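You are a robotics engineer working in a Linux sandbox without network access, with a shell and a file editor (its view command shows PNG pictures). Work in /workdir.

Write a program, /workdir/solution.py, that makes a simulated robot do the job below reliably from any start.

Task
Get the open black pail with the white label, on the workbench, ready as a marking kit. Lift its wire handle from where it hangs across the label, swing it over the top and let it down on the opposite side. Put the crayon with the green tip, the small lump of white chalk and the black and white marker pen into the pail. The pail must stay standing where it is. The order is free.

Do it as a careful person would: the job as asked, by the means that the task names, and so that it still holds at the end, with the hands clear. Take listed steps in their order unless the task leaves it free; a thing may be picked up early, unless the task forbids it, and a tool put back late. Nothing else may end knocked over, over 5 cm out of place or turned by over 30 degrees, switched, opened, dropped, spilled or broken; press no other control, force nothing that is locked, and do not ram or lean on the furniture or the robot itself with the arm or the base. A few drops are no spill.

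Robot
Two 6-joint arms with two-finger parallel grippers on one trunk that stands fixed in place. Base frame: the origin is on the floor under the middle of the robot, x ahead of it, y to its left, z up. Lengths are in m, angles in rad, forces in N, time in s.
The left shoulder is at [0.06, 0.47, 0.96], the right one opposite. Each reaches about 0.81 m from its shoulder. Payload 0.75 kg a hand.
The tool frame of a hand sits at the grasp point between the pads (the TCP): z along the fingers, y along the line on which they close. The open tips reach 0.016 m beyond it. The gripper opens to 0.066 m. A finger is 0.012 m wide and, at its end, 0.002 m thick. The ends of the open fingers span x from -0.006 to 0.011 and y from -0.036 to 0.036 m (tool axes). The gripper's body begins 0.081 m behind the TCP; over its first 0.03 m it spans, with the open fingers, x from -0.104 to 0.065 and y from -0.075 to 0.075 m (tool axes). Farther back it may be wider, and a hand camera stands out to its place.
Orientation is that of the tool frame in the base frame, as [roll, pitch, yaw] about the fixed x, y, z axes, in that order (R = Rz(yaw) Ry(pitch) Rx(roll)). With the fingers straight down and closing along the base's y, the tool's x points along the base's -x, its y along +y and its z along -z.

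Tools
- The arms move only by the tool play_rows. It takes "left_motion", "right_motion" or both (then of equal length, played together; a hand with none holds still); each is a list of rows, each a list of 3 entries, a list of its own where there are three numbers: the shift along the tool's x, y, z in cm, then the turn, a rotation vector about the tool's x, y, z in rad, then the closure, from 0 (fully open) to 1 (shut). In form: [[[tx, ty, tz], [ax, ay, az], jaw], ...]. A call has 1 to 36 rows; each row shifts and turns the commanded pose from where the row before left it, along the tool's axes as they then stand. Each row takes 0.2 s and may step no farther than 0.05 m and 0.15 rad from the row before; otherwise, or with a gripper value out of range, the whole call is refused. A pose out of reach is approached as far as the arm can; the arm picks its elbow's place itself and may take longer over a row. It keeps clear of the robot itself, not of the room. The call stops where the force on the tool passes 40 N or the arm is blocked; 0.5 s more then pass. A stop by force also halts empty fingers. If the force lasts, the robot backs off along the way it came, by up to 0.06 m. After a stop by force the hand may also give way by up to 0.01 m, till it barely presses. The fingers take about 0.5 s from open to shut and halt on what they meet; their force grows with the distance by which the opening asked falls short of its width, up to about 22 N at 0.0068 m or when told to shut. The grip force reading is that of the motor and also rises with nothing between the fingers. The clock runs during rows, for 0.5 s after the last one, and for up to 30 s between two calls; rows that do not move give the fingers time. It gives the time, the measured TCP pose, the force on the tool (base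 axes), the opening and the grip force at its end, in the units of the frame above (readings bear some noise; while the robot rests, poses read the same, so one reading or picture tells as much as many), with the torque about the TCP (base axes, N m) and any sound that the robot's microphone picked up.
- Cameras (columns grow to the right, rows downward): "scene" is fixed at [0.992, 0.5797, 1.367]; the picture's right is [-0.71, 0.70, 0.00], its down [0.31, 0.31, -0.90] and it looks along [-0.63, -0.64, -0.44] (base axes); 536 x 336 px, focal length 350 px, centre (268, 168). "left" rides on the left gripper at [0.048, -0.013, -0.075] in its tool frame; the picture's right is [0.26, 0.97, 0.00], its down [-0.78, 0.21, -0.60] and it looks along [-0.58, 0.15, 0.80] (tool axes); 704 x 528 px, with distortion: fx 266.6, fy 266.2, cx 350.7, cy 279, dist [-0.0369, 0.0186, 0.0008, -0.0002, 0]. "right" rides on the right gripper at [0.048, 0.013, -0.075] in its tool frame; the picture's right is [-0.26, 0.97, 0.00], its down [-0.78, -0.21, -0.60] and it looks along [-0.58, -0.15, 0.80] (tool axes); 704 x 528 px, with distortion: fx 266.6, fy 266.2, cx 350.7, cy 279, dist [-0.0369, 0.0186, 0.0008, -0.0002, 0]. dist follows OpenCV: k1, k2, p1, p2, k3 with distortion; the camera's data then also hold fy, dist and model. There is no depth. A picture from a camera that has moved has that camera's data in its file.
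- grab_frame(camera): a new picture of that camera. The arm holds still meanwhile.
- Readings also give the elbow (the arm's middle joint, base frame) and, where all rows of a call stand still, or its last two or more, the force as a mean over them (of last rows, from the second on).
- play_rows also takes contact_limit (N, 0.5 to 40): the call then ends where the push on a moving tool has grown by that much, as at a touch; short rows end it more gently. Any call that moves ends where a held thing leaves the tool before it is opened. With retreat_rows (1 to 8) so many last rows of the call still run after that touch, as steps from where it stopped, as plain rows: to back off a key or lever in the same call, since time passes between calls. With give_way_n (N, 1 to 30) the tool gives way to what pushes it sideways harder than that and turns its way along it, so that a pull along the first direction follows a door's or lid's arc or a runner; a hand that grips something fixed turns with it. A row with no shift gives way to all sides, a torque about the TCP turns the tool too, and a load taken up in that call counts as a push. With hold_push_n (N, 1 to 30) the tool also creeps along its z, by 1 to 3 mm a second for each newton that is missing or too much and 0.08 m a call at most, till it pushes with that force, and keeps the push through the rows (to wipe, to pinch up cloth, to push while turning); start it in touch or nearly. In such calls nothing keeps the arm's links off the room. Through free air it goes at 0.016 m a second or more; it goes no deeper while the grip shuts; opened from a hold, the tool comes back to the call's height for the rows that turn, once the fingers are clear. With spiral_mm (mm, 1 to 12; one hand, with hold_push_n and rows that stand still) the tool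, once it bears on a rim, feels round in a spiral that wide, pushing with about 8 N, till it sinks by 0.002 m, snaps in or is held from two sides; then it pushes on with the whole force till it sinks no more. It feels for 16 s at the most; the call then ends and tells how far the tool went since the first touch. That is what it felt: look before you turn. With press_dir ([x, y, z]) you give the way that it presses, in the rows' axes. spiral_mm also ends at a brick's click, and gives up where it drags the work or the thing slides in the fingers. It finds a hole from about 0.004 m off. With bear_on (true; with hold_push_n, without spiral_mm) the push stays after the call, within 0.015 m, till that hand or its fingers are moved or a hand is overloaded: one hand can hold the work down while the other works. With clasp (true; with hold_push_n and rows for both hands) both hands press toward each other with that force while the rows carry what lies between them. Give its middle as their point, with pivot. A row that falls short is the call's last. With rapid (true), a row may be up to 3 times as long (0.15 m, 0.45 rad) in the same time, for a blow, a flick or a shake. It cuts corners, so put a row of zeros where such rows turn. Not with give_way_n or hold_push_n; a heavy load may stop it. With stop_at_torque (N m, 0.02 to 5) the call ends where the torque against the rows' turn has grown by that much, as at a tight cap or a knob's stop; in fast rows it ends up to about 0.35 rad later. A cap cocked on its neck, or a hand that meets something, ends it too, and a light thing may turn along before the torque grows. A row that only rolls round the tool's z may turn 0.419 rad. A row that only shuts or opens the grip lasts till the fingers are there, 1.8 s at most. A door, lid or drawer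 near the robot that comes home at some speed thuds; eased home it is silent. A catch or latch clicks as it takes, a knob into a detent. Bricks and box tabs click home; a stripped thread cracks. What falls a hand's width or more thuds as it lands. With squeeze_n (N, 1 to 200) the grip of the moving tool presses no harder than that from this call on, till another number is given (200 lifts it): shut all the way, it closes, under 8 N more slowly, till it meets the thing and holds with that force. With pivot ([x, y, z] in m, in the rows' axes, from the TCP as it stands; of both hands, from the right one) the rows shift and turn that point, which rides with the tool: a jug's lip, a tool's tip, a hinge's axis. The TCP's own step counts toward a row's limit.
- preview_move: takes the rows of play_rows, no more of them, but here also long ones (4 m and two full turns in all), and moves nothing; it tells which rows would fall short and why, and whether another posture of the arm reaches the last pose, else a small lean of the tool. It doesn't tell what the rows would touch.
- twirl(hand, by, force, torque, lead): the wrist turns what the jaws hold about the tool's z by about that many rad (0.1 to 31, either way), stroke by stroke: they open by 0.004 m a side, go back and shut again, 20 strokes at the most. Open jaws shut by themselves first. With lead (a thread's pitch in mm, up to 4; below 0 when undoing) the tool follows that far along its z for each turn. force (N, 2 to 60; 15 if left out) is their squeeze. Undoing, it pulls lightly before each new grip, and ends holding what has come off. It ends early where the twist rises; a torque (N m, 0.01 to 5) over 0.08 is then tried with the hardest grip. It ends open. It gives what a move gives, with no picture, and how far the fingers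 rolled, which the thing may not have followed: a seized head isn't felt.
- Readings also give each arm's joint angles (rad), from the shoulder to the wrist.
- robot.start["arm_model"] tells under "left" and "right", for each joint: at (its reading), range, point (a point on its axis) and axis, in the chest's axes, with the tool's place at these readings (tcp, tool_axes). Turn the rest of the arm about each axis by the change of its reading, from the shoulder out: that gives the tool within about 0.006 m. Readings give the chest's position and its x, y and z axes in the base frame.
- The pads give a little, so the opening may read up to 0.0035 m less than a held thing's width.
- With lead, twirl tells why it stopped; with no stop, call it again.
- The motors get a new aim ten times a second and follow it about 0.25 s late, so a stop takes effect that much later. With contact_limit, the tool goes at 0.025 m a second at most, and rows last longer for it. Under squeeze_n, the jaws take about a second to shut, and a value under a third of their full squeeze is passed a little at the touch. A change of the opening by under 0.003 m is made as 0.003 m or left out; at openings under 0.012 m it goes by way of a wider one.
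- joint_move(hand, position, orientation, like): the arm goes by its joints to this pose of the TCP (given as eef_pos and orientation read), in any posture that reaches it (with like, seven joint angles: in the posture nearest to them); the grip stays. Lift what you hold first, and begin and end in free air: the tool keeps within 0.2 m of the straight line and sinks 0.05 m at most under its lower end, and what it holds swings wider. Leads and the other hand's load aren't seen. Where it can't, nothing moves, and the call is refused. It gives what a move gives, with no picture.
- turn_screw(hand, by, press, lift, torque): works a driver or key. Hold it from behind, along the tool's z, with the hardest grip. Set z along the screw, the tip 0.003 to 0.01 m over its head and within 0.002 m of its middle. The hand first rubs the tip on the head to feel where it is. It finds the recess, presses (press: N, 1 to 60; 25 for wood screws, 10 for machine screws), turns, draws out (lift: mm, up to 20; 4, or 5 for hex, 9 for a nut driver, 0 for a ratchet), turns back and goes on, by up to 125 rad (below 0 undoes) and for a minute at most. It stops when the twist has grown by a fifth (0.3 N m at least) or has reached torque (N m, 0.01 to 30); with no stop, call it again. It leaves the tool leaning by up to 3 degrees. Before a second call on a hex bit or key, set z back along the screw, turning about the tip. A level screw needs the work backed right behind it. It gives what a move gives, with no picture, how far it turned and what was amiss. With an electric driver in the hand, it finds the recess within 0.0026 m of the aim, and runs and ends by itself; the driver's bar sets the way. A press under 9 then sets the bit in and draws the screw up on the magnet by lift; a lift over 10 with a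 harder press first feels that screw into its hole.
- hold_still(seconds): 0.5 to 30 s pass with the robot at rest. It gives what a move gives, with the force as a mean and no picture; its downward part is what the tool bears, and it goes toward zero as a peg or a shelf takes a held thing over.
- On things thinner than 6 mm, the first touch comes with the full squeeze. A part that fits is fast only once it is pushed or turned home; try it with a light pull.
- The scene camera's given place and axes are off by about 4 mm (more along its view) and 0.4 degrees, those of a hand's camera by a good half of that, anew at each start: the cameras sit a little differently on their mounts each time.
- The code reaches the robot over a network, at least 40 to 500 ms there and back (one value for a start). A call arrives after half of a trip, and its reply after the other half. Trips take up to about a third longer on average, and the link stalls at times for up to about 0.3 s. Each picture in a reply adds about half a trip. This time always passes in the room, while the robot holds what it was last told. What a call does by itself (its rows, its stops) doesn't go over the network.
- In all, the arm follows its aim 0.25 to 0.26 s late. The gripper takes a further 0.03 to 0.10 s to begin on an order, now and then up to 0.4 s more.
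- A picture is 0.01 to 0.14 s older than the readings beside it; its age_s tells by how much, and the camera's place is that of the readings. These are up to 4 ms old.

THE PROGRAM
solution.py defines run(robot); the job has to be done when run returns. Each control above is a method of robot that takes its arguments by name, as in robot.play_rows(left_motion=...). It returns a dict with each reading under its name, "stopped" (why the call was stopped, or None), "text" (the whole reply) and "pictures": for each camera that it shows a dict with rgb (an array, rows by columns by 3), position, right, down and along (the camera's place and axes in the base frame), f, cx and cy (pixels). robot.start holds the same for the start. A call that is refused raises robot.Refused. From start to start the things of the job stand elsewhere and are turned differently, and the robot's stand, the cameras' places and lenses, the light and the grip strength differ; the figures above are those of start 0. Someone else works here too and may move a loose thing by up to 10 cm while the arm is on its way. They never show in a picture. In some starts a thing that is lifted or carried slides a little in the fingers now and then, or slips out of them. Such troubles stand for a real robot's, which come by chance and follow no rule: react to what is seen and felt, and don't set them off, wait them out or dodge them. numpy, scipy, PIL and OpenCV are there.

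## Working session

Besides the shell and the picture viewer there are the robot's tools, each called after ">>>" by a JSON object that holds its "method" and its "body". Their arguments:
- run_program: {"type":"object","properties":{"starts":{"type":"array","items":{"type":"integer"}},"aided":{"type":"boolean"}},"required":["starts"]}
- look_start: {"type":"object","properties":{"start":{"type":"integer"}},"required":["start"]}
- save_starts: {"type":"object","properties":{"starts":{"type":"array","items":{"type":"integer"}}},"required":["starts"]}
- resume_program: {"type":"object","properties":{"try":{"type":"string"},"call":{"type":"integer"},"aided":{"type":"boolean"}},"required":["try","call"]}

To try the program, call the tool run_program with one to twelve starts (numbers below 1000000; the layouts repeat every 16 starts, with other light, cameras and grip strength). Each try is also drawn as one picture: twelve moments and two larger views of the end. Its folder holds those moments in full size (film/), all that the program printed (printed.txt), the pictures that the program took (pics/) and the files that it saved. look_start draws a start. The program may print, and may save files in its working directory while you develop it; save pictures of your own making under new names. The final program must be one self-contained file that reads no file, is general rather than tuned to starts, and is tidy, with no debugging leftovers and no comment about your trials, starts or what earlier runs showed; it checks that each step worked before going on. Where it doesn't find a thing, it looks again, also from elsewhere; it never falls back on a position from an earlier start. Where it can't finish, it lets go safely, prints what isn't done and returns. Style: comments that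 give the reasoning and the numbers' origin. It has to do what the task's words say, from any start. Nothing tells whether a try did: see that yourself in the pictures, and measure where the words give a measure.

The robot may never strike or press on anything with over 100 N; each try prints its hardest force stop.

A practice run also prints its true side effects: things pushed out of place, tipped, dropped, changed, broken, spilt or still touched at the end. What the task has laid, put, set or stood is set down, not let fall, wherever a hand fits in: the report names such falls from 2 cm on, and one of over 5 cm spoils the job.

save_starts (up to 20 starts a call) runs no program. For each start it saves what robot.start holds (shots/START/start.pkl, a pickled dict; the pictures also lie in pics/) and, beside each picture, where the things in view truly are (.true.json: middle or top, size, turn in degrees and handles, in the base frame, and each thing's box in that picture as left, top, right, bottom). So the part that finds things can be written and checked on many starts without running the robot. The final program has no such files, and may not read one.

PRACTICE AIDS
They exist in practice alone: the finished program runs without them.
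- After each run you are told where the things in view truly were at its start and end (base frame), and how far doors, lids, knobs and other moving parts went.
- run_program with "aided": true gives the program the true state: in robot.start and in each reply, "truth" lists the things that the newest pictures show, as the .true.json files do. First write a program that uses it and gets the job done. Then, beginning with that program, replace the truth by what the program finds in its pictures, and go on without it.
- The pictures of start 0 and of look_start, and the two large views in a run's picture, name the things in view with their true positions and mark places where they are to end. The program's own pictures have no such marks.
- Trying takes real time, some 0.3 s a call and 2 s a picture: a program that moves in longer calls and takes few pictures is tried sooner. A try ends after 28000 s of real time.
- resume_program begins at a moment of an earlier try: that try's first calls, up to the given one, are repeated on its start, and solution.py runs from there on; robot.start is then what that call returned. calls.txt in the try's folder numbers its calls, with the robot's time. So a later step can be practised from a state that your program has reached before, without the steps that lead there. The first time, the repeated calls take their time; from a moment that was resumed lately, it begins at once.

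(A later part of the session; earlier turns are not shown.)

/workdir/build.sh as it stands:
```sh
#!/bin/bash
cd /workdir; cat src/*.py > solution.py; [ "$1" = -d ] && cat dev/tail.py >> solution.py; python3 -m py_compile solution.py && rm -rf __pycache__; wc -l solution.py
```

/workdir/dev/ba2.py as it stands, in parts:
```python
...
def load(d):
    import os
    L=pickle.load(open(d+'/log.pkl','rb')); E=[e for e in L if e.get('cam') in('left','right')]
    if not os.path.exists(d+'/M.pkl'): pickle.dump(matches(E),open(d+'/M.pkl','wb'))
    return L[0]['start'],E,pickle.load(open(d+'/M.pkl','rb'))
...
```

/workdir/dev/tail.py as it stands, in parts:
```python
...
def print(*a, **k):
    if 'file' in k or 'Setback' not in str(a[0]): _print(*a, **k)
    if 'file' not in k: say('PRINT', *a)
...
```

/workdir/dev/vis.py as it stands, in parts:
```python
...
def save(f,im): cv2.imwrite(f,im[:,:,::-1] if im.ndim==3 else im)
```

View /workdir/runs/027_start56/film.png

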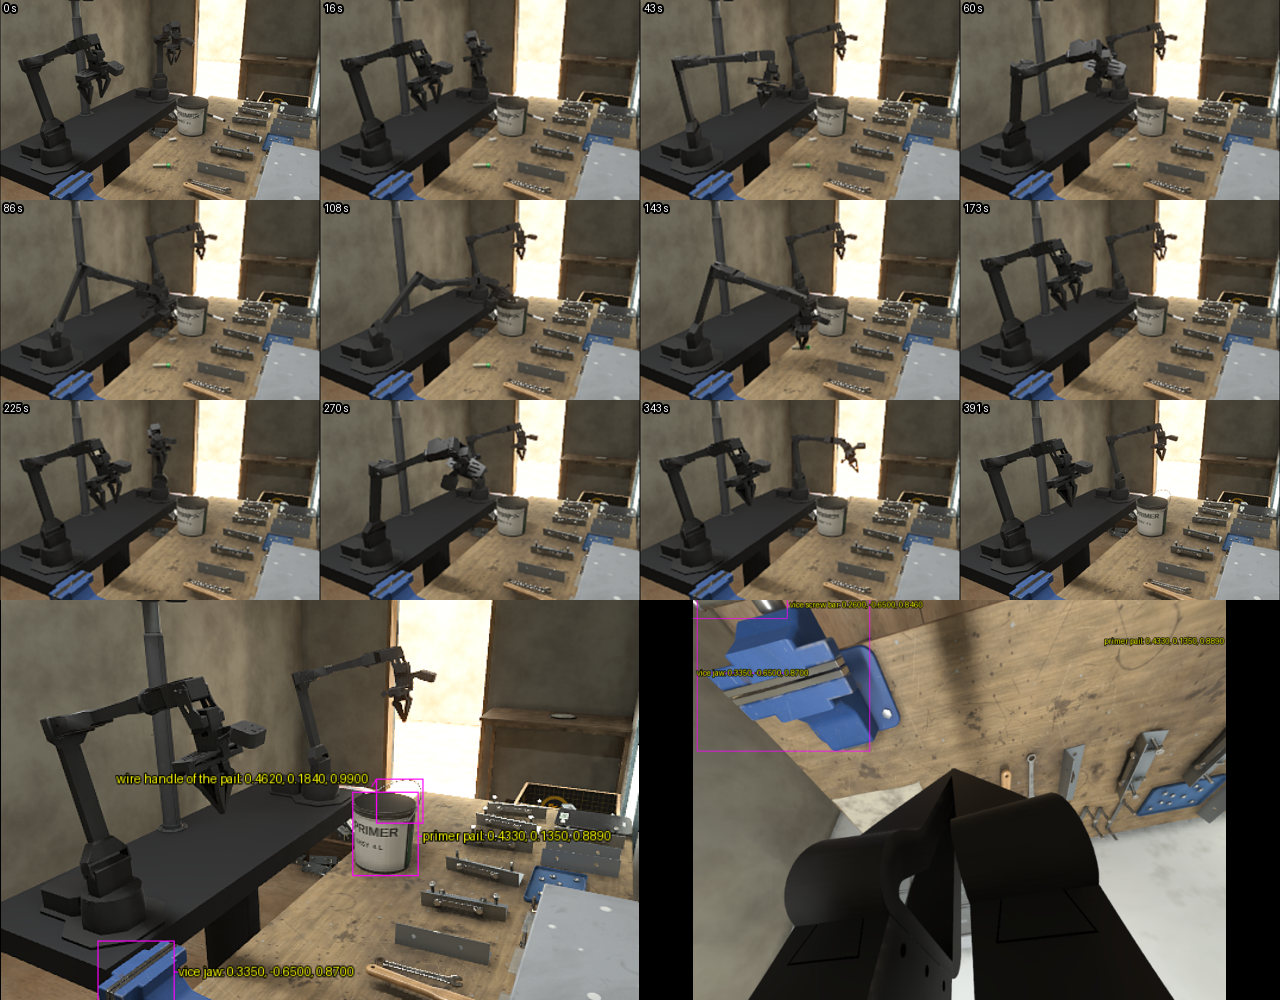

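```bash
cd /workdir; grep "thing chalk" runs/027_start56/out.txt runs/027_start50/out.txt | cut -c1-170; grep -h "thing chalk" runs/02[3-7]_*/out.txt | python3 -c "
import sys,re,collections
v=[]
for l in sys.stdin:
    for s,x,y in re.findall(r'\(([\d.]+), \[(-?[\d.]+), (-?[\d.]+)\]\)',l):
        if abs(float(x))+abs(float(y))>130: v.append(float(s))
v.sort(); print(len(v), v[-15:])"; ls runs/027_start56/pics | head -50 | tr '\n' ' '
```

```text
runs/027_start56/out.txt:   65 thing chalk [(0.85, [-7.0, -1.0]), (0.57, [212.0, -4.0]), (0.51, [336.0, -427.0])] dyaw -2
runs/027_start56/out.txt:   83 thing chalk [(0.88, [-6.0, 0.0]), (0.27, [-59.0, 179.0]), (0.21, [-61.0, 82.0])] dyaw -1
runs/027_start56/out.txt:  276 thing chalk [(0.69, [251.0, -612.0]), (0.49, [122.0, -177.0]), (0.46, [290.0, 36.0])] dyaw 72
runs/027_start56/out.txt:  384 thing chalk [(0.51, [121.0, -175.0]), (0.49, [290.0, 39.0]), (0.46, [125.0, 44.0])] dyaw -1
runs/027_start50/out.txt:   55 thing chalk [(0.9, [-0.0, -1.0]), (0.55, [164.0, 326.0]), (0.54, [160.0, 103.0])] dyaw -3
runs/027_start50/out.txt:   65 thing chalk [(0.89, [0.0, -1.0]), (0.66, [176.0, 127.0]), (0.46, [46.0, 62.0])] dyaw 0
runs/027_start50/out.txt:  191 thing chalk [(0.54, [397.0, 64.0]), (0.52, [231.0, 71.0]), (0.49, [226.0, -151.0])] dyaw 37
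runs/027_start50/out.txt:  354 thing chalk [(0.6, [230.0, 70.0]), (0.51, [399.0, 62.0]), (0.5, [225.0, -153.0])] dyaw -68
runs/027_start50/out.txt:  446 thing chalk [(0.55, [230.0, 467.0]), (0.55, [226.0, -153.0]), (0.5, [340.0, -426.0])] dyaw -75
362 [0.61, 0.61, 0.62, 0.62, 0.62, 0.63, 0.63, 0.63, 0.64, 0.64, 0.66, 0.68, 0.69, 0.73, 0.75]
000_left.json 000_left.png 000_right.json 000_right.png 000_scene.json 000_scene.png 007_left.json 007_left.png 010_left.json 010_left.png 012_left.json 012_left.png 016_left.json 016_left.png 018_left.json 018_left.png 024_right.json 024_right.png 027_right.json 027_right.png 029_right.json 029_right.png 033_right.json 033_right.png 035_right.json 035_right.png 042_right.json 042_right.png 054_right.json 054_right.png 062_right.json 062_right.png 066_right.json 066_right.png 077_right.json 077_right.png 085_right.json 085_right.png 090_left.json 090_left.png 100_left.json 100_left.png 107_left.json 107_left.png 110_left.json 110_left.png 113_left.json 113_left.png 115_left.json 115_left.png 
```

```bash
cd /workdir; ./build.sh; cp solution.py dev/final_a.py; md5sum solution.py; grep -n "truth\|open(\|pickle\|say(" solution.py
```

```text
1334 solution.py
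58cdadb6eb458dd350b8c3cdf813a631  solution.py
```

>>> {"method": "run_program", "body": {"starts": [100,101,102,103,104,105]}}

```text
start 100: the program ran to its end; ended at 446 s after 185 calls; force stops 0; side effects: none; picture: runs/028_start100/film.png
truly, at the start (base frame, m): wire handle of the pail middle [0.5, 0.038, 0.919], turned to -0.0 degrees (shut 0.0, open 170.0); marking crayon middle [0.498, -0.152, 0.808], turned -39.0 degrees; primer pail middle [0.441, 0.06, 0.889], turned -174.0 degrees; lump of chalk middle [0.365, -0.259, 0.807], turned 170.0 degrees; marker pen middle [0.505, 0.382, 0.809], turned -164.0 degrees; vice jaw middle [0.335, -0.65, 0.87], slid to -0.0 (shut 0.0, open 0.08); vice screw bar middle [0.26, -0.65, 0.846], turned to -0.0 degrees (shut 0.0, open 200.0)
truly, at the end (base frame, m): wire handle of the pail middle [0.388, 0.082, 0.99], turned to 170.0 degrees (shut 0.0, open 170.0); primer pail middle [0.441, 0.062, 0.889], turned -174.0 degrees; vice jaw middle [0.335, -0.65, 0.87], slid to -0.0 (shut 0.0, open 0.08); vice screw bar middle [0.26, -0.65, 0.846], turned to -0.0 degrees (shut 0.0, open 200.0)
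truly, parts that move: wire handle of the pail turns from 0 (shut) to 170 (open) degrees: -0 at the start, -0 to 170 on the way, 170 at the end; vice jaw slides from 0 (shut) to 80 (open) mm: -0 at the start, -0 to -0 on the way, -0 at the end; vice screw bar turns from 0 (shut) to 200 (open) degrees: -0 at the start, -0 to -0 on the way, -0 at the end; left bench drawer slides from 0 (shut) to 330 (open) mm: 0 at the start, 0 to 0 on the way, 0 at the end; right bench drawer slides from 0 (shut) to 330 (open) mm: 0 at the start, 0 to 0 on the way, 0 at the end
Setback: the chalk is not between the fingers.

start 101: the program ran to its end; ended at 340 s after 141 calls; force stops 0; side effects: none; picture: runs/028_start101/film.png
truly, at the start (base frame, m): wire handle of the pail middle [0.388, 0.021, 0.919], turned to -0.0 degrees (shut 0.0, open 170.0); marking crayon middle [0.524, -0.307, 0.808], turned 162.0 degrees; primer pail middle [0.416, -0.035, 0.889], turned -36.0 degrees; lump of chalk middle [0.386, -0.301, 0.807], turned 169.0 degrees; marker pen middle [0.472, 0.318, 0.809], turned 92.0 degrees; M8 nut middle [0.626, -0.137, 0.857], turned 4.0 degrees
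truly, at the end (base frame, m): wire handle of the pail middle [0.441, -0.086, 0.99], turned to 170.0 degrees (shut 0.0, open 170.0); primer pail middle [0.415, -0.036, 0.889], turned -36.0 degrees; vice jaw middle [0.335, -0.75, 0.87], slid to -0.0 (shut 0.0, open 0.08); vice screw bar middle [0.26, -0.75, 0.846], turned to -0.0 degrees (shut 0.0, open 200.0)
truly, parts that move: wire handle of the pail turns from 0 (shut) to 170 (open) degrees: -0 at the start, -0 to 170 on the way, 170 at the end; vice jaw slides from 0 (shut) to 80 (open) mm: -0 at the start, -0 to -0 on the way, -0 at the end; vice screw bar turns from 0 (shut) to 200 (open) degrees: -0 at the start, -0 to -0 on the way, -0 at the end; left bench drawer slides from 0 (shut) to 330 (open) mm: 0 at the start, 0 to 0 on the way, 0 at the end; right bench drawer slides from 0 (shut) to 330 (open) mm: 0 at the start, 0 to 0 on the way, 0 at the end

start 102: the program ran to its end; ended at 373 s after 141 calls; force stops 0; side effects: none; picture: runs/028_start102/film.png
truly, at the start (base frame, m): wire handle of the pail middle [0.43, 0.102, 0.919], turned to -0.0 degrees (shut 0.0, open 170.0); marking crayon middle [0.471, -0.272, 0.808], turned -99.0 degrees; primer pail middle [0.393, 0.052, 0.889], turned -100.0 degrees; lump of chalk middle [0.307, -0.156, 0.807], turned -60.0 degrees; marker pen middle [0.369, 0.348, 0.809], turned -118.0 degrees; M8 nut middle [0.576, 0.317, 0.857], turned 8.0 degrees; M8 nut middle [0.576, -0.087, 0.857], turned 4.0 degrees
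truly, at the end (base frame, m): wire handle of the pail middle [0.36, 0.005, 0.99], turned to 170.0 degrees (shut 0.0, open 170.0); primer pail middle [0.393, 0.051, 0.889], turned -99.0 degrees; vice jaw middle [0.285, -0.7, 0.87], slid to -0.0 (shut 0.0, open 0.08); short strap of the bolted bracket middle [0.638, 0.491, 0.826], turned -7.0 degrees; bolted bracket middle [0.647, 0.494, 0.832], turned -7.0 degrees; long strap of the bolted bracket middle [0.645, 0.498, 0.832], turned -7.0 degrees
truly, parts that move: wire handle of the pail turns from 0 (shut) to 170 (open) degrees: -0 at the start, -0 to 170 on the way, 170 at the end; vice jaw slides from 0 (shut) to 80 (open) mm: -0 at the start, -0 to -0 on the way, -0 at the end; vice screw bar turns from 0 (shut) to 200 (open) degrees: -0 at the start, -0 to -0 on the way, -0 at the end; left bench drawer slides from 0 (shut) to 330 (open) mm: 0 at the start, 0 to 0 on the way, 0 at the end; right bench drawer slides from 0 (shut) to 330 (open) mm: 0 at the start, 0 to 0 on the way, 0 at the end

start 103: the program ran to its end; ended at 451 s after 184 calls; force stops 0; side effects: none; picture: runs/028_start103/film.png
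truly, at the start (base frame, m): wire handle of the pail middle [0.475, 0.054, 0.919], turned to -0.0 degrees (shut 0.0, open 170.0); marking crayon middle [0.446, -0.265, 0.808], turned -99.0 degrees; primer pail middle [0.446, -0.002, 0.889], turned -91.0 degrees; lump of chalk middle [0.506, -0.173, 0.807], turned 5.0 degrees; marker pen middle [0.548, 0.428, 0.809], turned 115.0 degrees
truly, at the end (base frame, m): wire handle of the pail middle [0.42, -0.052, 0.99], turned to 170.0 degrees (shut 0.0, open 170.0); primer pail middle [0.446, -0.002, 0.889], turned -90.0 degrees; vice jaw middle [0.335, -0.65, 0.87], slid to -0.0 (shut 0.0, open 0.08); M8 nut middle [0.622, 0.547, 0.857], turned -7.0 degrees; M8 nut middle [0.626, 0.367, 0.857], turned 8.0 degrees; M8 nut middle [0.639, 0.399, 0.826], turned 8.0 degrees; M8 nut middle [0.644, 0.574, 0.826], turned -7.0 degrees; M8 nut middle [0.626, 0.676, 0.857], turned 9.0 degrees
truly, parts that move: wire handle of the pail turns from 0 (shut) to 170 (open) degrees: -0 at the start, -0 to 170 on the way, 170 at the end; vice jaw slides from 0 (shut) to 80 (open) mm: -0 at the start, -0 to -0 on the way, -0 at the end; vice screw bar turns from 0 (shut) to 200 (open) degrees: -0 at the start, -0 to -0 on the way, -0 at the end; left bench drawer slides from 0 (shut) to 330 (open) mm: 0 at the start, 0 to 0 on the way, 0 at the end; right bench drawer slides from 0 (shut) to 330 (open) mm: 0 at the start, 0 to 0 on the way, 0 at the end
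Setback: the crayon is not between the fingers.

start 104: the program ran to its end; ended at 337 s after 141 calls; force stops 0; side effects: none; picture: runs/028_start104/film.png
truly, at the start (base frame, m): wire handle of the pail middle [0.401, 0.085, 0.919], turned to -0.0 degrees (shut 0.0, open 170.0); marking crayon middle [0.456, -0.265, 0.808], turned -151.0 degrees; primer pail middle [0.433, 0.139, 0.889], turned 86.0 degrees; lump of chalk middle [0.392, -0.021, 0.807], turned 50.0 degrees; marker pen middle [0.503, 0.372, 0.809], turned 157.0 degrees; vice jaw middle [0.335, -0.65, 0.87], slid to -0.0 (shut 0.0, open 0.08); vice screw bar middle [0.26, -0.65, 0.846], turned to -0.0 degrees (shut 0.0, open 200.0)
truly, at the end (base frame, m): wire handle of the pail middle [0.463, 0.189, 0.99], turned to 170.0 degrees (shut 0.0, open 170.0); primer pail middle [0.434, 0.141, 0.889], turned 86.0 degrees; marker pen middle [0.43, 0.137, 0.826], turned 151.0 degrees; vice jaw middle [0.335, -0.65, 0.87], slid to -0.0 (shut 0.0, open 0.08); vice screw bar middle [0.26, -0.65, 0.846], turned to -0.0 degrees (shut 0.0, open 200.0); M8 nut middle [0.622, 0.547, 0.857], turned -7.0 degrees; M8 nut middle [0.626, 0.367, 0.857], turned 8.0 degrees; M8 nut middle [0.639, 0.399, 0.826], turned 8.0 degrees; M8 nut middle [0.644, 0.574, 0.826], turned -7.0 degrees; M8 nut middle [0.626, 0.676, 0.857], turned 9.0 degrees
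truly, parts that move: wire handle of the pail turns from 0 (shut) to 170 (open) degrees: -0 at the start, -0 to 170 on the way, 170 at the end; vice jaw slides from 0 (shut) to 80 (open) mm: -0 at the start, -0 to -0 on the way, -0 at the end; vice screw bar turns from 0 (shut) to 200 (open) degrees: -0 at the start, -0 to -0 on the way, -0 at the end; left bench drawer slides from 0 (shut) to 330 (open) mm: 0 at the start, 0 to 0 on the way, 0 at the end; right bench drawer slides from 0 (shut) to 330 (open) mm: 0 at the start, 0 to 0 on the way, 0 at the end

start 105: the program ran to its end; ended at 427 s after 181 calls; force stops 0; side effects: none; picture: runs/028_start105/film.png
truly, at the start (base frame, m): wire handle of the pail middle [0.531, 0.016, 0.919], turned to -0.0 degrees (shut 0.0, open 170.0); marking crayon middle [0.56, -0.292, 0.808], turned 121.0 degrees; primer pail middle [0.501, -0.039, 0.889], turned -92.0 degrees; lump of chalk middle [0.496, -0.17, 0.807], turned -17.0 degrees; marker pen middle [0.539, 0.149, 0.809], turned -91.0 degrees
truly, at the end (base frame, m): wire handle of the pail middle [0.476, -0.09, 0.99], turned to 170.0 degrees (shut 0.0, open 170.0); primer pail middle [0.5, -0.039, 0.889], turned -88.0 degrees; vice jaw middle [0.385, -0.7, 0.87], slid to -0.0 (shut 0.0, open 0.08); vice screw bar middle [0.31, -0.7, 0.846], turned to -0.0 degrees (shut 0.0, open 200.0)
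truly, parts that move: wire handle of the pail turns from 0 (shut) to 170 (open) degrees: -0 at the start, -0 to 170 on the way, 170 at the end; vice jaw slides from 0 (shut) to 80 (open) mm: -0 at the start, -0 to -0 on the way, -0 at the end; vice screw bar turns from 0 (shut) to 200 (open) degrees: -0 at the start, -0 to -0 on the way, -0 at the end; left bench drawer slides from 0 (shut) to 330 (open) mm: 0 at the start, 0 to 0 on the way, 0 at the end; right bench drawer slides from 0 (shut) to 330 (open) mm: 0 at the start, 0 to 0 on the way, 0 at the end
Setback: the marker pen is not between the fingers.
```

```bash
cd /workdir; cat runs/028_start100/pics/042_*.json | head -c 700; echo; python3 -c "
import json,glob
f=glob.glob('shots/4/**/*.true.json',recursive=True); print(f); print(str(json.load(open(f[0])))[:600])"
```

```text
['shots/4/pics/000_scene.true.json', 'shots/4/pics/000_right.true.json', 'shots/4/pics/000_left.true.json']
{'time_s': 0.0, 'things': [{'name': 'wire handle of the pail', 'centre': [0.5, 0.038, 0.919], 'moves': 'turns', 'axis': [-0.35, -0.94, 0.0], 'pivot': [0.441, 0.06, 0.949], 'now': -0.0, 'shut_open': [0.0, 170.0], 'box': [308, 196, 380, 225]}, {'name': 'marking crayon', 'centre': [0.498, -0.152, 0.808], 'size': [0.076, 0.019, 0.016], 'yaw': -39.0, 'tilt': 0, 'foot_top_z': [0.8, 0.816], 'box': [319, 278, 348, 302]}, {'name': 'primer pail', 'centre': [0.441, 0.06, 0.889], 'size': [0.17, 0.166, 0.178], 'yaw': -174.0, 'tilt': 0, 'foot_top_z': [0.8, 0.978], 'box': [297, 170, 372, 262]}, {'name': 'lumcat: 'runs/028_start100/pics/042_*.json': No such file or directory
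```

```bash
cd /workdir; cat runs/028_start100/pics/007_left.json | tr -d '\n ' | head -c 600; echo
cat > dev/inside.py <<'E'
# the last look into the pail of each try, side by side
import sys,json,glob,re,numpy as np
from PIL import Image,ImageDraw
tiles=[]
for d in sys.argv[1:]:
    n=int(d.split('start')[1]); T=json.load(open(f'shots/{n%16}/pics/000_scene.true.json'))['things']
    c=np.array(next(t for t in T if t['name']=='primer pail')['centre'][:2]+[.81]); best=None
    for f in sorted(glob.glob(d+'/pics/*_[lr]*.json')):
        j=json.load(open(f)); v=c-j['position']
        if np.hypot(*v[:2])<.095 and -.40<v[2]<-.26:
            a=np.array([j['right'],j['down'],j['along']])@v; u=a[:2]/a[2]*j['f']+(j['cx'],j['cy'])
            if abs(u[0]-j['cx'])<45 and -190<u[1]-j['cy']<45: best=f,u
    f,u=best; im=Image.open(f[:-4]+'png').convert('RGB').crop((u[0]-110,u[1]-110,u[0]+110,u[1]+110)).resize((400,400),Image.LANCZOS)
    ImageDraw.Draw(im).text((4,4),f'{n} {f.split("/")[-1]}',fill='yellow'); tiles.append(im)
m=Image.new('RGB',(1200,400*((len(tiles)+2)//3)))
for i,t in enumerate(tiles): m.paste(t,(i%3*400,i//3*400))
m.save('m.png')
E
python3 dev/inside.py runs/028_*
```

```text
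cat: runs/028_start100/pics/007_left.json: No such file or directory
```

View /workdir/m.png

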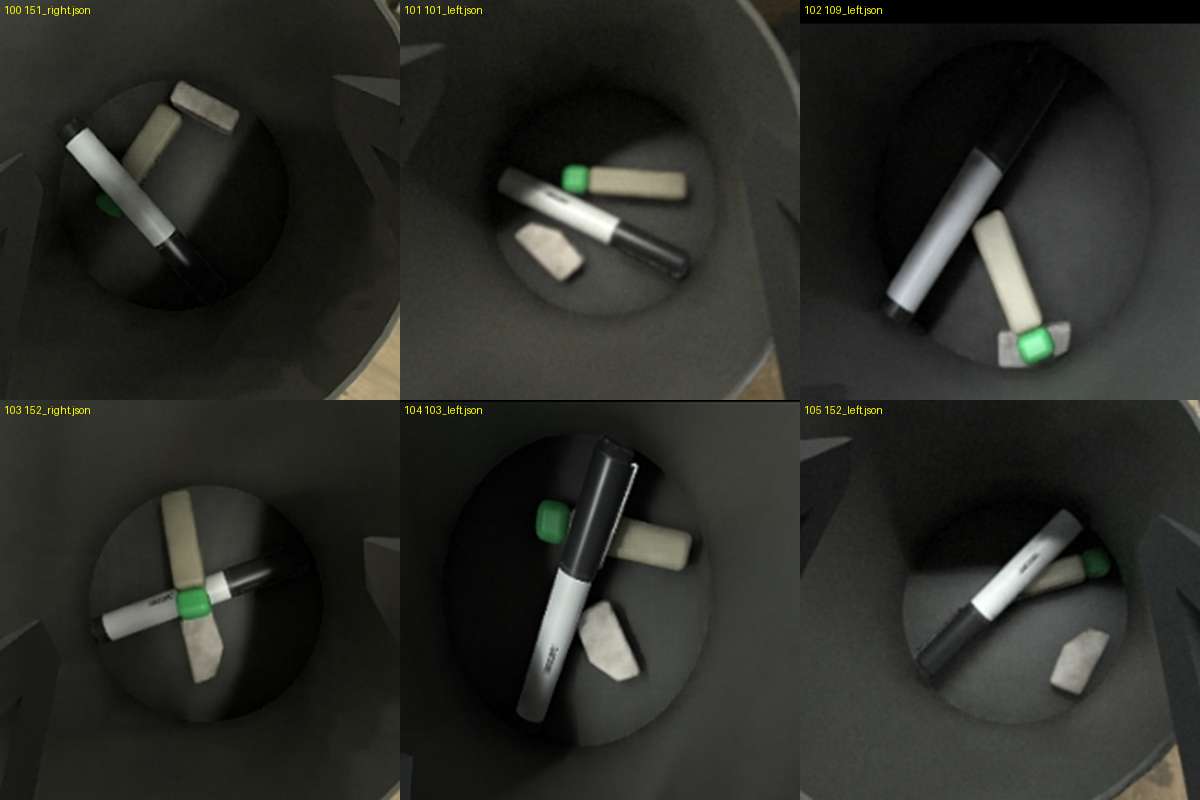

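```bash
cd /workdir; cat > dev/moved.py <<'E'
# start:thing -> every close-up near that thing's first place, as seen from above (red ring = its true place at the start)
import sys,json,glob,numpy as np,cv2
rows=[]
for a in sys.argv[1:]:
    n,key=a.split(':'); d=glob.glob(f'runs/*_start{n}')[-1]; T=json.load(open(f'shots/{int(n)%16}/pics/000_scene.true.json'))['things']
    c=np.array(next(t for t in T if key in t['name'])['centre']); s=np.linspace(.16,-.16,240); G=np.stack(np.broadcast_arrays(c[0]+s[:,None],c[1]+s,c[2]),-1); tiles=[]
    for f in sorted(glob.glob(d+'/pics/*_[lr]*.json')):
        j=json.load(open(f)); v=c-j['position']
        if v[2]>-.215 and np.hypot(*v[:2])<.17:
            A=(G-j['position'])@np.array([j['right'],j['down'],j['along']]).T; u=A[...,:2]/np.maximum(A[...,2:],1e-3); r=np.minimum((u**2).sum(-1,keepdims=True),4)
            u=u*(1+j['dist'][0]*r+j['dist'][1]*r*r)*j['f']+(j['cx'],j['cy'])
            t=cv2.remap(cv2.imread(f[:-4]+'png'),u.astype(np.float32),None,1); cv2.circle(t,(120,120),12,(0,0,255),1)
            cv2.putText(t,f'{n} {key} {f.split("/")[-1][:5]}',(3,14),0,.45,(0,255,255),1); tiles.append(t)
    rows.append(np.hstack((tiles+[np.zeros((240,240,3),np.uint8)]*4)[:4]))
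cv2.imwrite('m.png',np.vstack(rows))
E
python3 dev/moved.py 100:chalk 103:crayon 105:marker
```

```text
(no output)
```

View /workdir/m.png

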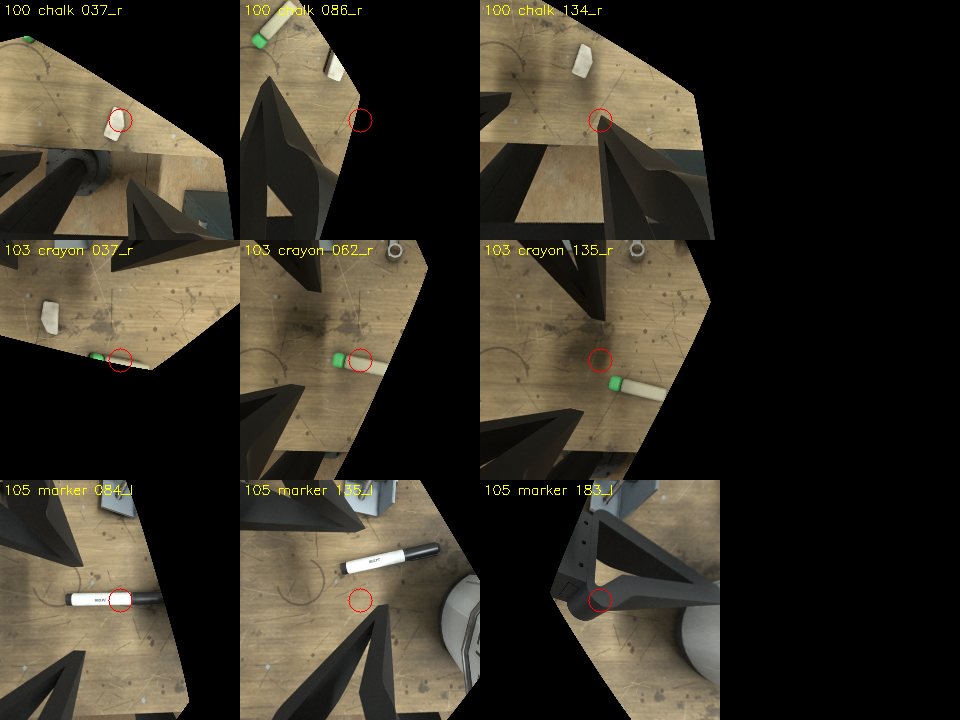

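>>> {"method": "run_program", "body": {"starts": [106,107,108,109,110,111]}}

```text
start 106: the program ran to its end; ended at 354 s after 144 calls; force stops 0; side effects: none; picture: runs/029_start106/film.png
truly, at the start (base frame, m): wire handle of the pail middle [0.589, 0.044, 0.919], turned to -0.0 degrees (shut 0.0, open 170.0); marking crayon middle [0.482, -0.104, 0.808], turned -29.0 degrees; primer pail middle [0.54, 0.082, 0.889], turned 169.0 degrees; lump of chalk middle [0.477, -0.262, 0.807], turned -180.0 degrees; marker pen middle [0.551, 0.262, 0.809], turned -154.0 degrees
truly, at the end (base frame, m): wire handle of the pail middle [0.495, 0.118, 0.99], turned to 170.0 degrees (shut 0.0, open 170.0); primer pail middle [0.539, 0.082, 0.889], turned 168.0 degrees; vice jaw middle [0.385, -0.65, 0.87], slid to -0.0 (shut 0.0, open 0.08); vice screw bar middle [0.31, -0.65, 0.846], turned to -0.0 degrees (shut 0.0, open 200.0); M8 nut middle [0.676, 0.367, 0.857], turned 8.0 degrees
truly, parts that move: wire handle of the pail turns from 0 (shut) to 170 (open) degrees: -0 at the start, -0 to 170 on the way, 170 at the end; vice jaw slides from 0 (shut) to 80 (open) mm: -0 at the start, -0 to -0 on the way, -0 at the end; vice screw bar turns from 0 (shut) to 200 (open) degrees: -0 at the start, -0 to -0 on the way, -0 at the end; left bench drawer slides from 0 (shut) to 330 (open) mm: 0 at the start, 0 to 0 on the way, 0 at the end; right bench drawer slides from 0 (shut) to 330 (open) mm: 0 at the start, 0 to 0 on the way, 0 at the end

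start 107: the program ran to its end; ended at 464 s after 179 calls; force stops 0; side effects: none; picture: runs/029_start107/film.png
truly, at the start (base frame, m): wire handle of the pail middle [0.41, 0.027, 0.919], turned to -0.0 degrees (shut 0.0, open 170.0); marking crayon middle [0.449, -0.184, 0.808], turned 132.0 degrees; primer pail middle [0.466, -0.002, 0.889], turned 0.0 degrees; lump of chalk middle [0.469, -0.278, 0.807], turned -55.0 degrees; marker pen middle [0.526, 0.357, 0.809], turned 161.0 degrees
truly, at the end (base frame, m): wire handle of the pail middle [0.516, -0.028, 0.99], turned to 170.0 degrees (shut 0.0, open 170.0); primer pail middle [0.466, -0.003, 0.889], turned 0.0 degrees; vice jaw middle [0.385, -0.7, 0.87], slid to -0.0 (shut 0.0, open 0.08); vice screw bar middle [0.31, -0.7, 0.846], turned to -0.0 degrees (shut 0.0, open 200.0); M8 nut middle [0.672, 0.497, 0.857], turned -7.0 degrees
truly, parts that move: wire handle of the pail turns from 0 (shut) to 170 (open) degrees: -0 at the start, -0 to 170 on the way, 170 at the end; vice jaw slides from 0 (shut) to 80 (open) mm: -0 at the start, -0 to -0 on the way, -0 at the end; vice screw bar turns from 0 (shut) to 200 (open) degrees: -0 at the start, -0 to -0 on the way, -0 at the end; left bench drawer slides from 0 (shut) to 330 (open) mm: 0 at the start, 0 to 0 on the way, 0 at the end; right bench drawer slides from 0 (shut) to 330 (open) mm: 0 at the start, 0 to 0 on the way, 0 at the end
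Setback: the marker pen is not between the fingers.

start 108: the program ran to its end; ended at 343 s after 141 calls; force stops 0; side effects: none; picture: runs/029_start108/film.png
truly, at the start (base frame, m): wire handle of the pail middle [0.372, 0.1, 0.919], turned to -0.0 degrees (shut 0.0, open 170.0); marking crayon middle [0.441, -0.292, 0.808], turned -61.0 degrees; primer pail middle [0.434, 0.093, 0.889], turned 20.0 degrees; lump of chalk middle [0.541, -0.081, 0.807], turned -22.0 degrees; marker pen middle [0.503, 0.323, 0.809], turned 162.0 degrees; vice jaw middle [0.335, -0.7, 0.87], slid to -0.0 (shut 0.0, open 0.08); vice screw bar middle [0.26, -0.7, 0.846], turned to -0.0 degrees (shut 0.0, open 200.0)
truly, at the end (base frame, m): wire handle of the pail middle [0.489, 0.088, 0.99], turned to 170.0 degrees (shut 0.0, open 170.0); primer pail middle [0.433, 0.093, 0.889], turned 21.0 degrees; marker pen middle [0.422, 0.085, 0.814], turned 123.0 degrees; vice jaw middle [0.335, -0.7, 0.87], slid to -0.0 (shut 0.0, open 0.08); vice screw bar middle [0.26, -0.7, 0.846], turned to -0.0 degrees (shut 0.0, open 200.0); M8 nut middle [0.626, 0.626, 0.857], turned 9.0 degrees; M8 nut middle [0.639, 0.349, 0.826], turned 8.0 degrees
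truly, parts that move: wire handle of the pail turns from 0 (shut) to 170 (open) degrees: -0 at the start, -0 to 170 on the way, 170 at the end; vice jaw slides from 0 (shut) to 80 (open) mm: -0 at the start, -0 to -0 on the way, -0 at the end; vice screw bar turns from 0 (shut) to 200 (open) degrees: -0 at the start, -0 to -0 on the way, -0 at the end; left bench drawer slides from 0 (shut) to 330 (open) mm: 0 at the start, 0 to 0 on the way, 0 at the end; right bench drawer slides from 0 (shut) to 330 (open) mm: 0 at the start, 0 to 0 on the way, 0 at the end

start 109: the program ran to its end; ended at 341 s after 141 calls; force stops 0; side effects: none; picture: runs/029_start109/film.png
truly, at the start (base frame, m): wire handle of the pail middle [0.436, 0.034, 0.919], turned to -0.0 degrees (shut 0.0, open 170.0); marking crayon middle [0.591, -0.323, 0.808], turned 144.0 degrees; primer pail middle [0.495, 0.013, 0.889], turned 7.0 degrees; lump of chalk middle [0.526, -0.149, 0.807], turned 24.0 degrees; marker pen middle [0.56, 0.271, 0.809], turned 115.0 degrees
truly, at the end (base frame, m): wire handle of the pail middle [0.549, -0.008, 0.99], turned to 170.0 degrees (shut 0.0, open 170.0); primer pail middle [0.496, 0.012, 0.889], turned 6.0 degrees; vice jaw middle [0.435, -0.7, 0.87], slid to -0.0 (shut 0.0, open 0.08); vice screw bar middle [0.36, -0.7, 0.846], turned to -0.0 degrees (shut 0.0, open 200.0)
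truly, parts that move: wire handle of the pail turns from 0 (shut) to 170 (open) degrees: -0 at the start, -0 to 170 on the way, 170 at the end; vice jaw slides from 0 (shut) to 80 (open) mm: -0 at the start, -0 to -0 on the way, -0 at the end; vice screw bar turns from 0 (shut) to 200 (open) degrees: -0 at the start, -0 to -0 on the way, -0 at the end; left bench drawer slides from 0 (shut) to 330 (open) mm: 0 at the start, 0 to 0 on the way, 0 at the end; right bench drawer slides from 0 (shut) to 330 (open) mm: 0 at the start, 0 to 0 on the way, 0 at the end

start 110: the program ran to its end; ended at 424 s after 186 calls; force stops 0; side effects: none; picture: runs/029_start110/film.png
truly, at the start (base frame, m): wire handle of the pail middle [0.422, 0.085, 0.919], turned to -0.0 degrees (shut 0.0, open 170.0); marking crayon middle [0.538, -0.351, 0.808], turned -114.0 degrees; primer pail middle [0.391, 0.03, 0.889], turned -93.0 degrees; lump of chalk middle [0.482, -0.161, 0.807], turned 155.0 degrees; marker pen middle [0.534, 0.194, 0.809], turned -52.0 degrees
truly, at the end (base frame, m): wire handle of the pail middle [0.363, -0.019, 0.99], turned to 170.0 degrees (shut 0.0, open 170.0); primer pail middle [0.391, 0.03, 0.889], turned -93.0 degrees; vice jaw middle [0.335, -0.75, 0.87], slid to -0.0 (shut 0.0, open 0.08); vice screw bar middle [0.26, -0.75, 0.846], turned to -0.0 degrees (shut 0.0, open 200.0); M8 nut middle [0.626, 0.267, 0.857], turned 8.0 degrees
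truly, parts that move: wire handle of the pail turns from 0 (shut) to 170 (open) degrees: -0 at the start, -0 to 170 on the way, 170 at the end; vice jaw slides from 0 (shut) to 80 (open) mm: -0 at the start, -0 to -0 on the way, -0 at the end; vice screw bar turns from 0 (shut) to 200 (open) degrees: -0 at the start, -0 to -0 on the way, -0 at the end; left bench drawer slides from 0 (shut) to 330 (open) mm: 0 at the start, 0 to 0 on the way, 0 at the end; right bench drawer slides from 0 (shut) to 330 (open) mm: 0 at the start, 0 to 0 on the way, 0 at the end
Setback: the chalk is not between the fingers.

start 111: the program ran to its end; ended at 370 s after 143 calls; force stops 0; side effects: none; picture: runs/029_start111/film.png
truly, at the start (base frame, m): wire handle of the pail middle [0.47, 0.1, 0.919], turned to -0.0 degrees (shut 0.0, open 170.0); marking crayon middle [0.554, -0.215, 0.808], turned -168.0 degrees; primer pail middle [0.528, 0.076, 0.889], turned 4.0 degrees; lump of chalk middle [0.5, -0.319, 0.807], turned 57.0 degrees; marker pen middle [0.558, 0.2, 0.809], turned -171.0 degrees
truly, at the end (base frame, m): wire handle of the pail middle [0.581, 0.055, 0.99], turned to 170.0 degrees (shut 0.0, open 170.0); primer pail middle [0.529, 0.077, 0.889], turned 4.0 degrees; vice jaw middle [0.385, -0.7, 0.87], slid to -0.0 (shut 0.0, open 0.08); vice screw bar middle [0.31, -0.7, 0.846], turned to -0.0 degrees (shut 0.0, open 200.0)
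truly, parts that move: wire handle of the pail turns from 0 (shut) to 170 (open) degrees: -0 at the start, -0 to 170 on the way, 170 at the end; vice jaw slides from 0 (shut) to 80 (open) mm: -0 at the start, -0 to -0 on the way, -0 at the end; vice screw bar turns from 0 (shut) to 200 (open) degrees: -0 at the start, -0 to -0 on the way, -0 at the end; left bench drawer slides from 0 (shut) to 330 (open) mm: 0 at the start, 0 to 0 on the way, 0 at the end; right bench drawer slides from 0 (shut) to 330 (open) mm: 0 at the start, 0 to 0 on the way, 0 at the end
```

```bash
cd /workdir; python3 dev/moved.py 107:marker 110:chalk; cp m.png m2.png; python3 dev/inside.py runs/029_*
```

```text
(no output)
```

View /workdir/m.png

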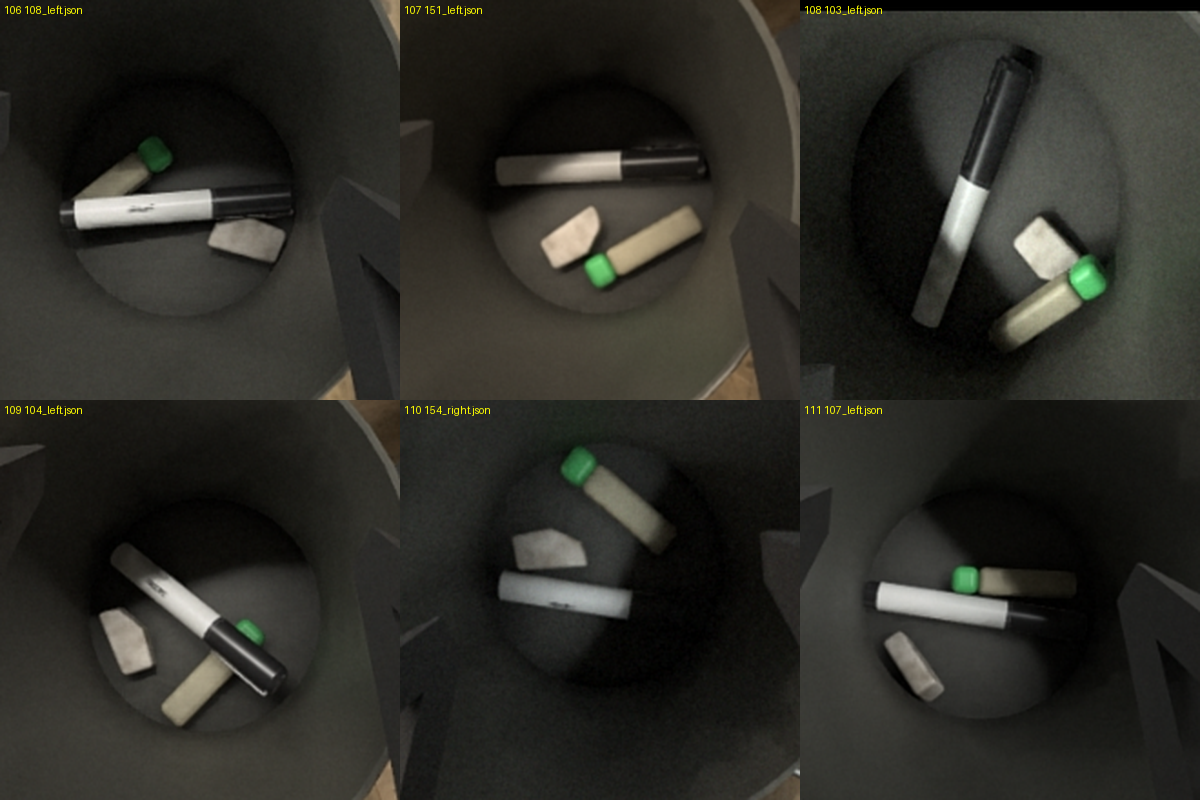

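View /workdir/m2.png

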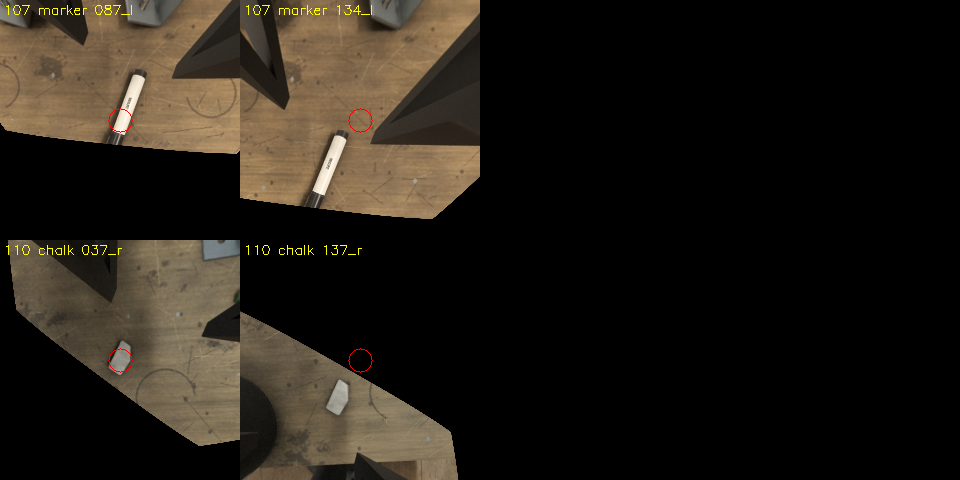

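>>> {"method": "run_program", "body": {"starts": [112,113,114,115,2016,3009]}}

```text
start 112: the program ran to its end; ended at 443 s after 179 calls; force stops 0; side effects: none; picture: runs/030_start112/film.png
truly, at the start (base frame, m): wire handle of the pail middle [0.494, 0.018, 0.919], turned to -0.0 degrees (shut 0.0, open 170.0); marking crayon middle [0.663, -0.221, 0.808], turned 81.0 degrees; primer pail middle [0.522, 0.074, 0.889], turned 90.0 degrees; lump of chalk middle [0.461, -0.313, 0.807], turned -55.0 degrees; marker pen middle [0.478, 0.253, 0.809], turned 131.0 degrees
truly, at the end (base frame, m): wire handle of the pail middle [0.545, 0.126, 0.99], turned to 170.0 degrees (shut 0.0, open 170.0); primer pail middle [0.52, 0.075, 0.889], turned 91.0 degrees; vice jaw middle [0.435, -0.7, 0.87], slid to -0.0 (shut 0.0, open 0.08); vice screw bar middle [0.36, -0.7, 0.846], turned to -0.0 degrees (shut 0.0, open 200.0)
truly, parts that move: wire handle of the pail turns from 0 (shut) to 170 (open) degrees: -0 at the start, -0 to 170 on the way, 170 at the end; vice jaw slides from 0 (shut) to 80 (open) mm: -0 at the start, -0 to -0 on the way, -0 at the end; vice screw bar turns from 0 (shut) to 200 (open) degrees: -0 at the start, -0 to -0 on the way, -0 at the end; left bench drawer slides from 0 (shut) to 330 (open) mm: 0 at the start, 0 to 0 on the way, 0 at the end; right bench drawer slides from 0 (shut) to 330 (open) mm: 0 at the start, 0 to 0 on the way, 0 at the end
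Setback: the fingers met something over the marker pen.

start 113: the program ran to its end; ended at 360 s after 143 calls; force stops 0; side effects: none; picture: runs/030_start113/film.png
truly, at the start (base frame, m): wire handle of the pail middle [0.387, 0.158, 0.919], turned to -0.0 degrees (shut 0.0, open 170.0); marking crayon middle [0.565, -0.264, 0.808], turned 78.0 degrees; primer pail middle [0.444, 0.131, 0.889], turned 1.0 degrees; lump of chalk middle [0.609, -0.062, 0.807], turned -75.0 degrees; marker pen middle [0.56, 0.377, 0.809], turned 110.0 degrees; vice jaw middle [0.385, -0.65, 0.87], slid to -0.0 (shut 0.0, open 0.08); vice screw bar middle [0.31, -0.65, 0.846], turned to -0.0 degrees (shut 0.0, open 200.0)
truly, at the end (base frame, m): wire handle of the pail middle [0.49, 0.112, 0.99], turned to 170.0 degrees (shut 0.0, open 170.0); primer pail middle [0.439, 0.135, 0.889], turned 3.0 degrees; marker pen middle [0.457, 0.145, 0.827], turned 117.0 degrees; vice jaw middle [0.385, -0.65, 0.87], slid to -0.0 (shut 0.0, open 0.08); vice screw bar middle [0.31, -0.65, 0.846], turned to -0.0 degrees (shut 0.0, open 200.0)
truly, parts that move: wire handle of the pail turns from 0 (shut) to 170 (open) degrees: -0 at the start, -0 to 170 on the way, 170 at the end; vice jaw slides from 0 (shut) to 80 (open) mm: -0 at the start, -0 to -0 on the way, -0 at the end; vice screw bar turns from 0 (shut) to 200 (open) degrees: -0 at the start, -0 to -0 on the way, -0 at the end; left bench drawer slides from 0 (shut) to 330 (open) mm: 0 at the start, 0 to 0 on the way, 0 at the end; right bench drawer slides from 0 (shut) to 330 (open) mm: 0 at the start, 0 to 0 on the way, 0 at the end

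start 114: the program ran to its end; ended at 471 s after 187 calls; force stops 0; side effects: none; picture: runs/030_start114/film.png
truly, at the start (base frame, m): wire handle of the pail middle [0.412, 0.022, 0.919], turned to -0.0 degrees (shut 0.0, open 170.0); marking crayon middle [0.532, -0.122, 0.808], turned 1.0 degrees; primer pail middle [0.47, 0.045, 0.889], turned 48.0 degrees; lump of chalk middle [0.504, -0.181, 0.807], turned -137.0 degrees; marker pen middle [0.54, 0.29, 0.809], turned 8.0 degrees
truly, at the end (base frame, m): wire handle of the pail middle [0.52, 0.064, 0.99], turned to 170.0 degrees (shut 0.0, open 170.0); primer pail middle [0.467, 0.044, 0.889], turned 47.0 degrees; vice jaw middle [0.385, -0.7, 0.87], slid to -0.0 (shut 0.0, open 0.08); vice screw bar middle [0.31, -0.7, 0.846], turned to -0.0 degrees (shut 0.0, open 200.0)
truly, parts that move: wire handle of the pail turns from 0 (shut) to 170 (open) degrees: -0 at the start, -0 to 170 on the way, 170 at the end; vice jaw slides from 0 (shut) to 80 (open) mm: -0 at the start, -0 to -0 on the way, -0 at the end; vice screw bar turns from 0 (shut) to 200 (open) degrees: -0 at the start, -0 to -0 on the way, -0 at the end; left bench drawer slides from 0 (shut) to 330 (open) mm: 0 at the start, 0 to 0 on the way, 0 at the end; right bench drawer slides from 0 (shut) to 330 (open) mm: 0 at the start, 0 to 0 on the way, 0 at the end
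Setback: the crayon is not between the fingers.

start 115: the program ran to its end; ended at 395 s after 145 calls; force stops 0; side effects: none; picture: runs/030_start115/film.png
truly, at the start (base frame, m): wire handle of the pail middle [0.409, 0.036, 0.919], turned to -0.0 degrees (shut 0.0, open 170.0); marking crayon middle [0.578, -0.256, 0.808], turned -169.0 degrees; primer pail middle [0.457, -0.004, 0.889], turned -13.0 degrees; lump of chalk middle [0.595, -0.172, 0.807], turned -139.0 degrees; marker pen middle [0.58, 0.36, 0.809], turned 137.0 degrees
truly, at the end (base frame, m): wire handle of the pail middle [0.503, -0.04, 0.99], turned to 170.0 degrees (shut 0.0, open 170.0); primer pail middle [0.458, -0.006, 0.889], turned -11.0 degrees; vice jaw middle [0.385, -0.65, 0.87], slid to -0.0 (shut 0.0, open 0.08); vice screw bar middle [0.31, -0.65, 0.846], turned to -0.0 degrees (shut 0.0, open 200.0)
truly, parts that move: wire handle of the pail turns from 0 (shut) to 170 (open) degrees: -0 at the start, -0 to 170 on the way, 170 at the end; vice jaw slides from 0 (shut) to 80 (open) mm: -0 at the start, -0 to -0 on the way, -0 at the end; vice screw bar turns from 0 (shut) to 200 (open) degrees: -0 at the start, -0 to -0 on the way, -0 at the end; left bench drawer slides from 0 (shut) to 330 (open) mm: 0 at the start, 0 to 0 on the way, 0 at the end; right bench drawer slides from 0 (shut) to 330 (open) mm: 0 at the start, 0 to 0 on the way, 0 at the end

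start 2016: the program ran to its end; ended at 508 s after 217 calls; force stops 0; side effects: none; picture: runs/030_start2016/film.png
truly, at the start (base frame, m): wire handle of the pail middle [0.494, 0.018, 0.919], turned to -0.0 degrees (shut 0.0, open 170.0); marking crayon middle [0.663, -0.221, 0.808], turned 81.0 degrees; primer pail middle [0.522, 0.074, 0.889], turned 90.0 degrees; lump of chalk middle [0.461, -0.313, 0.807], turned -55.0 degrees; marker pen middle [0.478, 0.253, 0.809], turned 131.0 degrees
truly, at the end (base frame, m): wire handle of the pail middle [0.546, 0.122, 0.99], turned to 170.0 degrees (shut 0.0, open 170.0); primer pail middle [0.521, 0.071, 0.889], turned 90.0 degrees; vice jaw middle [0.435, -0.7, 0.87], slid to -0.0 (shut 0.0, open 0.08); vice screw bar middle [0.36, -0.7, 0.846], turned to -0.0 degrees (shut 0.0, open 200.0)
truly, parts that move: wire handle of the pail turns from 0 (shut) to 170 (open) degrees: -0 at the start, -0 to 170 on the way, 170 at the end; vice jaw slides from 0 (shut) to 80 (open) mm: -0 at the start, -0 to -0 on the way, -0 at the end; vice screw bar turns from 0 (shut) to 200 (open) degrees: -0 at the start, -0 to -0 on the way, -0 at the end; left bench drawer slides from 0 (shut) to 330 (open) mm: 0 at the start, 0 to 0 on the way, 0 at the end; right bench drawer slides from 0 (shut) to 330 (open) mm: 0 at the start, 0 to 0 on the way, 0 at the end
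Setback: the handle is not to be seen.
Setback: the chalk is not between the fingers.

start 3009: the program ran to its end; ended at 340 s after 141 calls; force stops 0; side effects: none; picture: runs/030_start3009/film.png
truly, at the start (base frame, m): wire handle of the pail middle [0.387, 0.158, 0.919], turned to -0.0 degrees (shut 0.0, open 170.0); marking crayon middle [0.565, -0.264, 0.808], turned 78.0 degrees; primer pail middle [0.444, 0.131, 0.889], turned 1.0 degrees; lump of chalk middle [0.609, -0.062, 0.807], turned -75.0 degrees; marker pen middle [0.56, 0.377, 0.809], turned 110.0 degrees
truly, at the end (base frame, m): wire handle of the pail middle [0.489, 0.112, 0.99], turned to 170.0 degrees (shut 0.0, open 170.0); primer pail middle [0.437, 0.135, 0.889], turned 3.0 degrees; lump of chalk middle [0.436, 0.096, 0.811], turned 49.0 degrees; marker pen middle [0.444, 0.139, 0.813], turned 136.0 degrees; vice jaw middle [0.385, -0.65, 0.87], slid to -0.0 (shut 0.0, open 0.08); vice screw bar middle [0.31, -0.65, 0.846], turned to -0.0 degrees (shut 0.0, open 200.0)
truly, parts that move: wire handle of the pail turns from 0 (shut) to 170 (open) degrees: -0 at the start, -0 to 170 on the way, 170 at the end; vice jaw slides from 0 (shut) to 80 (open) mm: -0 at the start, -0 to -0 on the way, -0 at the end; vice screw bar turns from 0 (shut) to 200 (open) degrees: -0 at the start, -0 to -0 on the way, -0 at the end; left bench drawer slides from 0 (shut) to 330 (open) mm: 0 at the start, 0 to 0 on the way, 0 at the end; right bench drawer slides from 0 (shut) to 330 (open) mm: 0 at the start, 0 to 0 on the way, 0 at the end
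```

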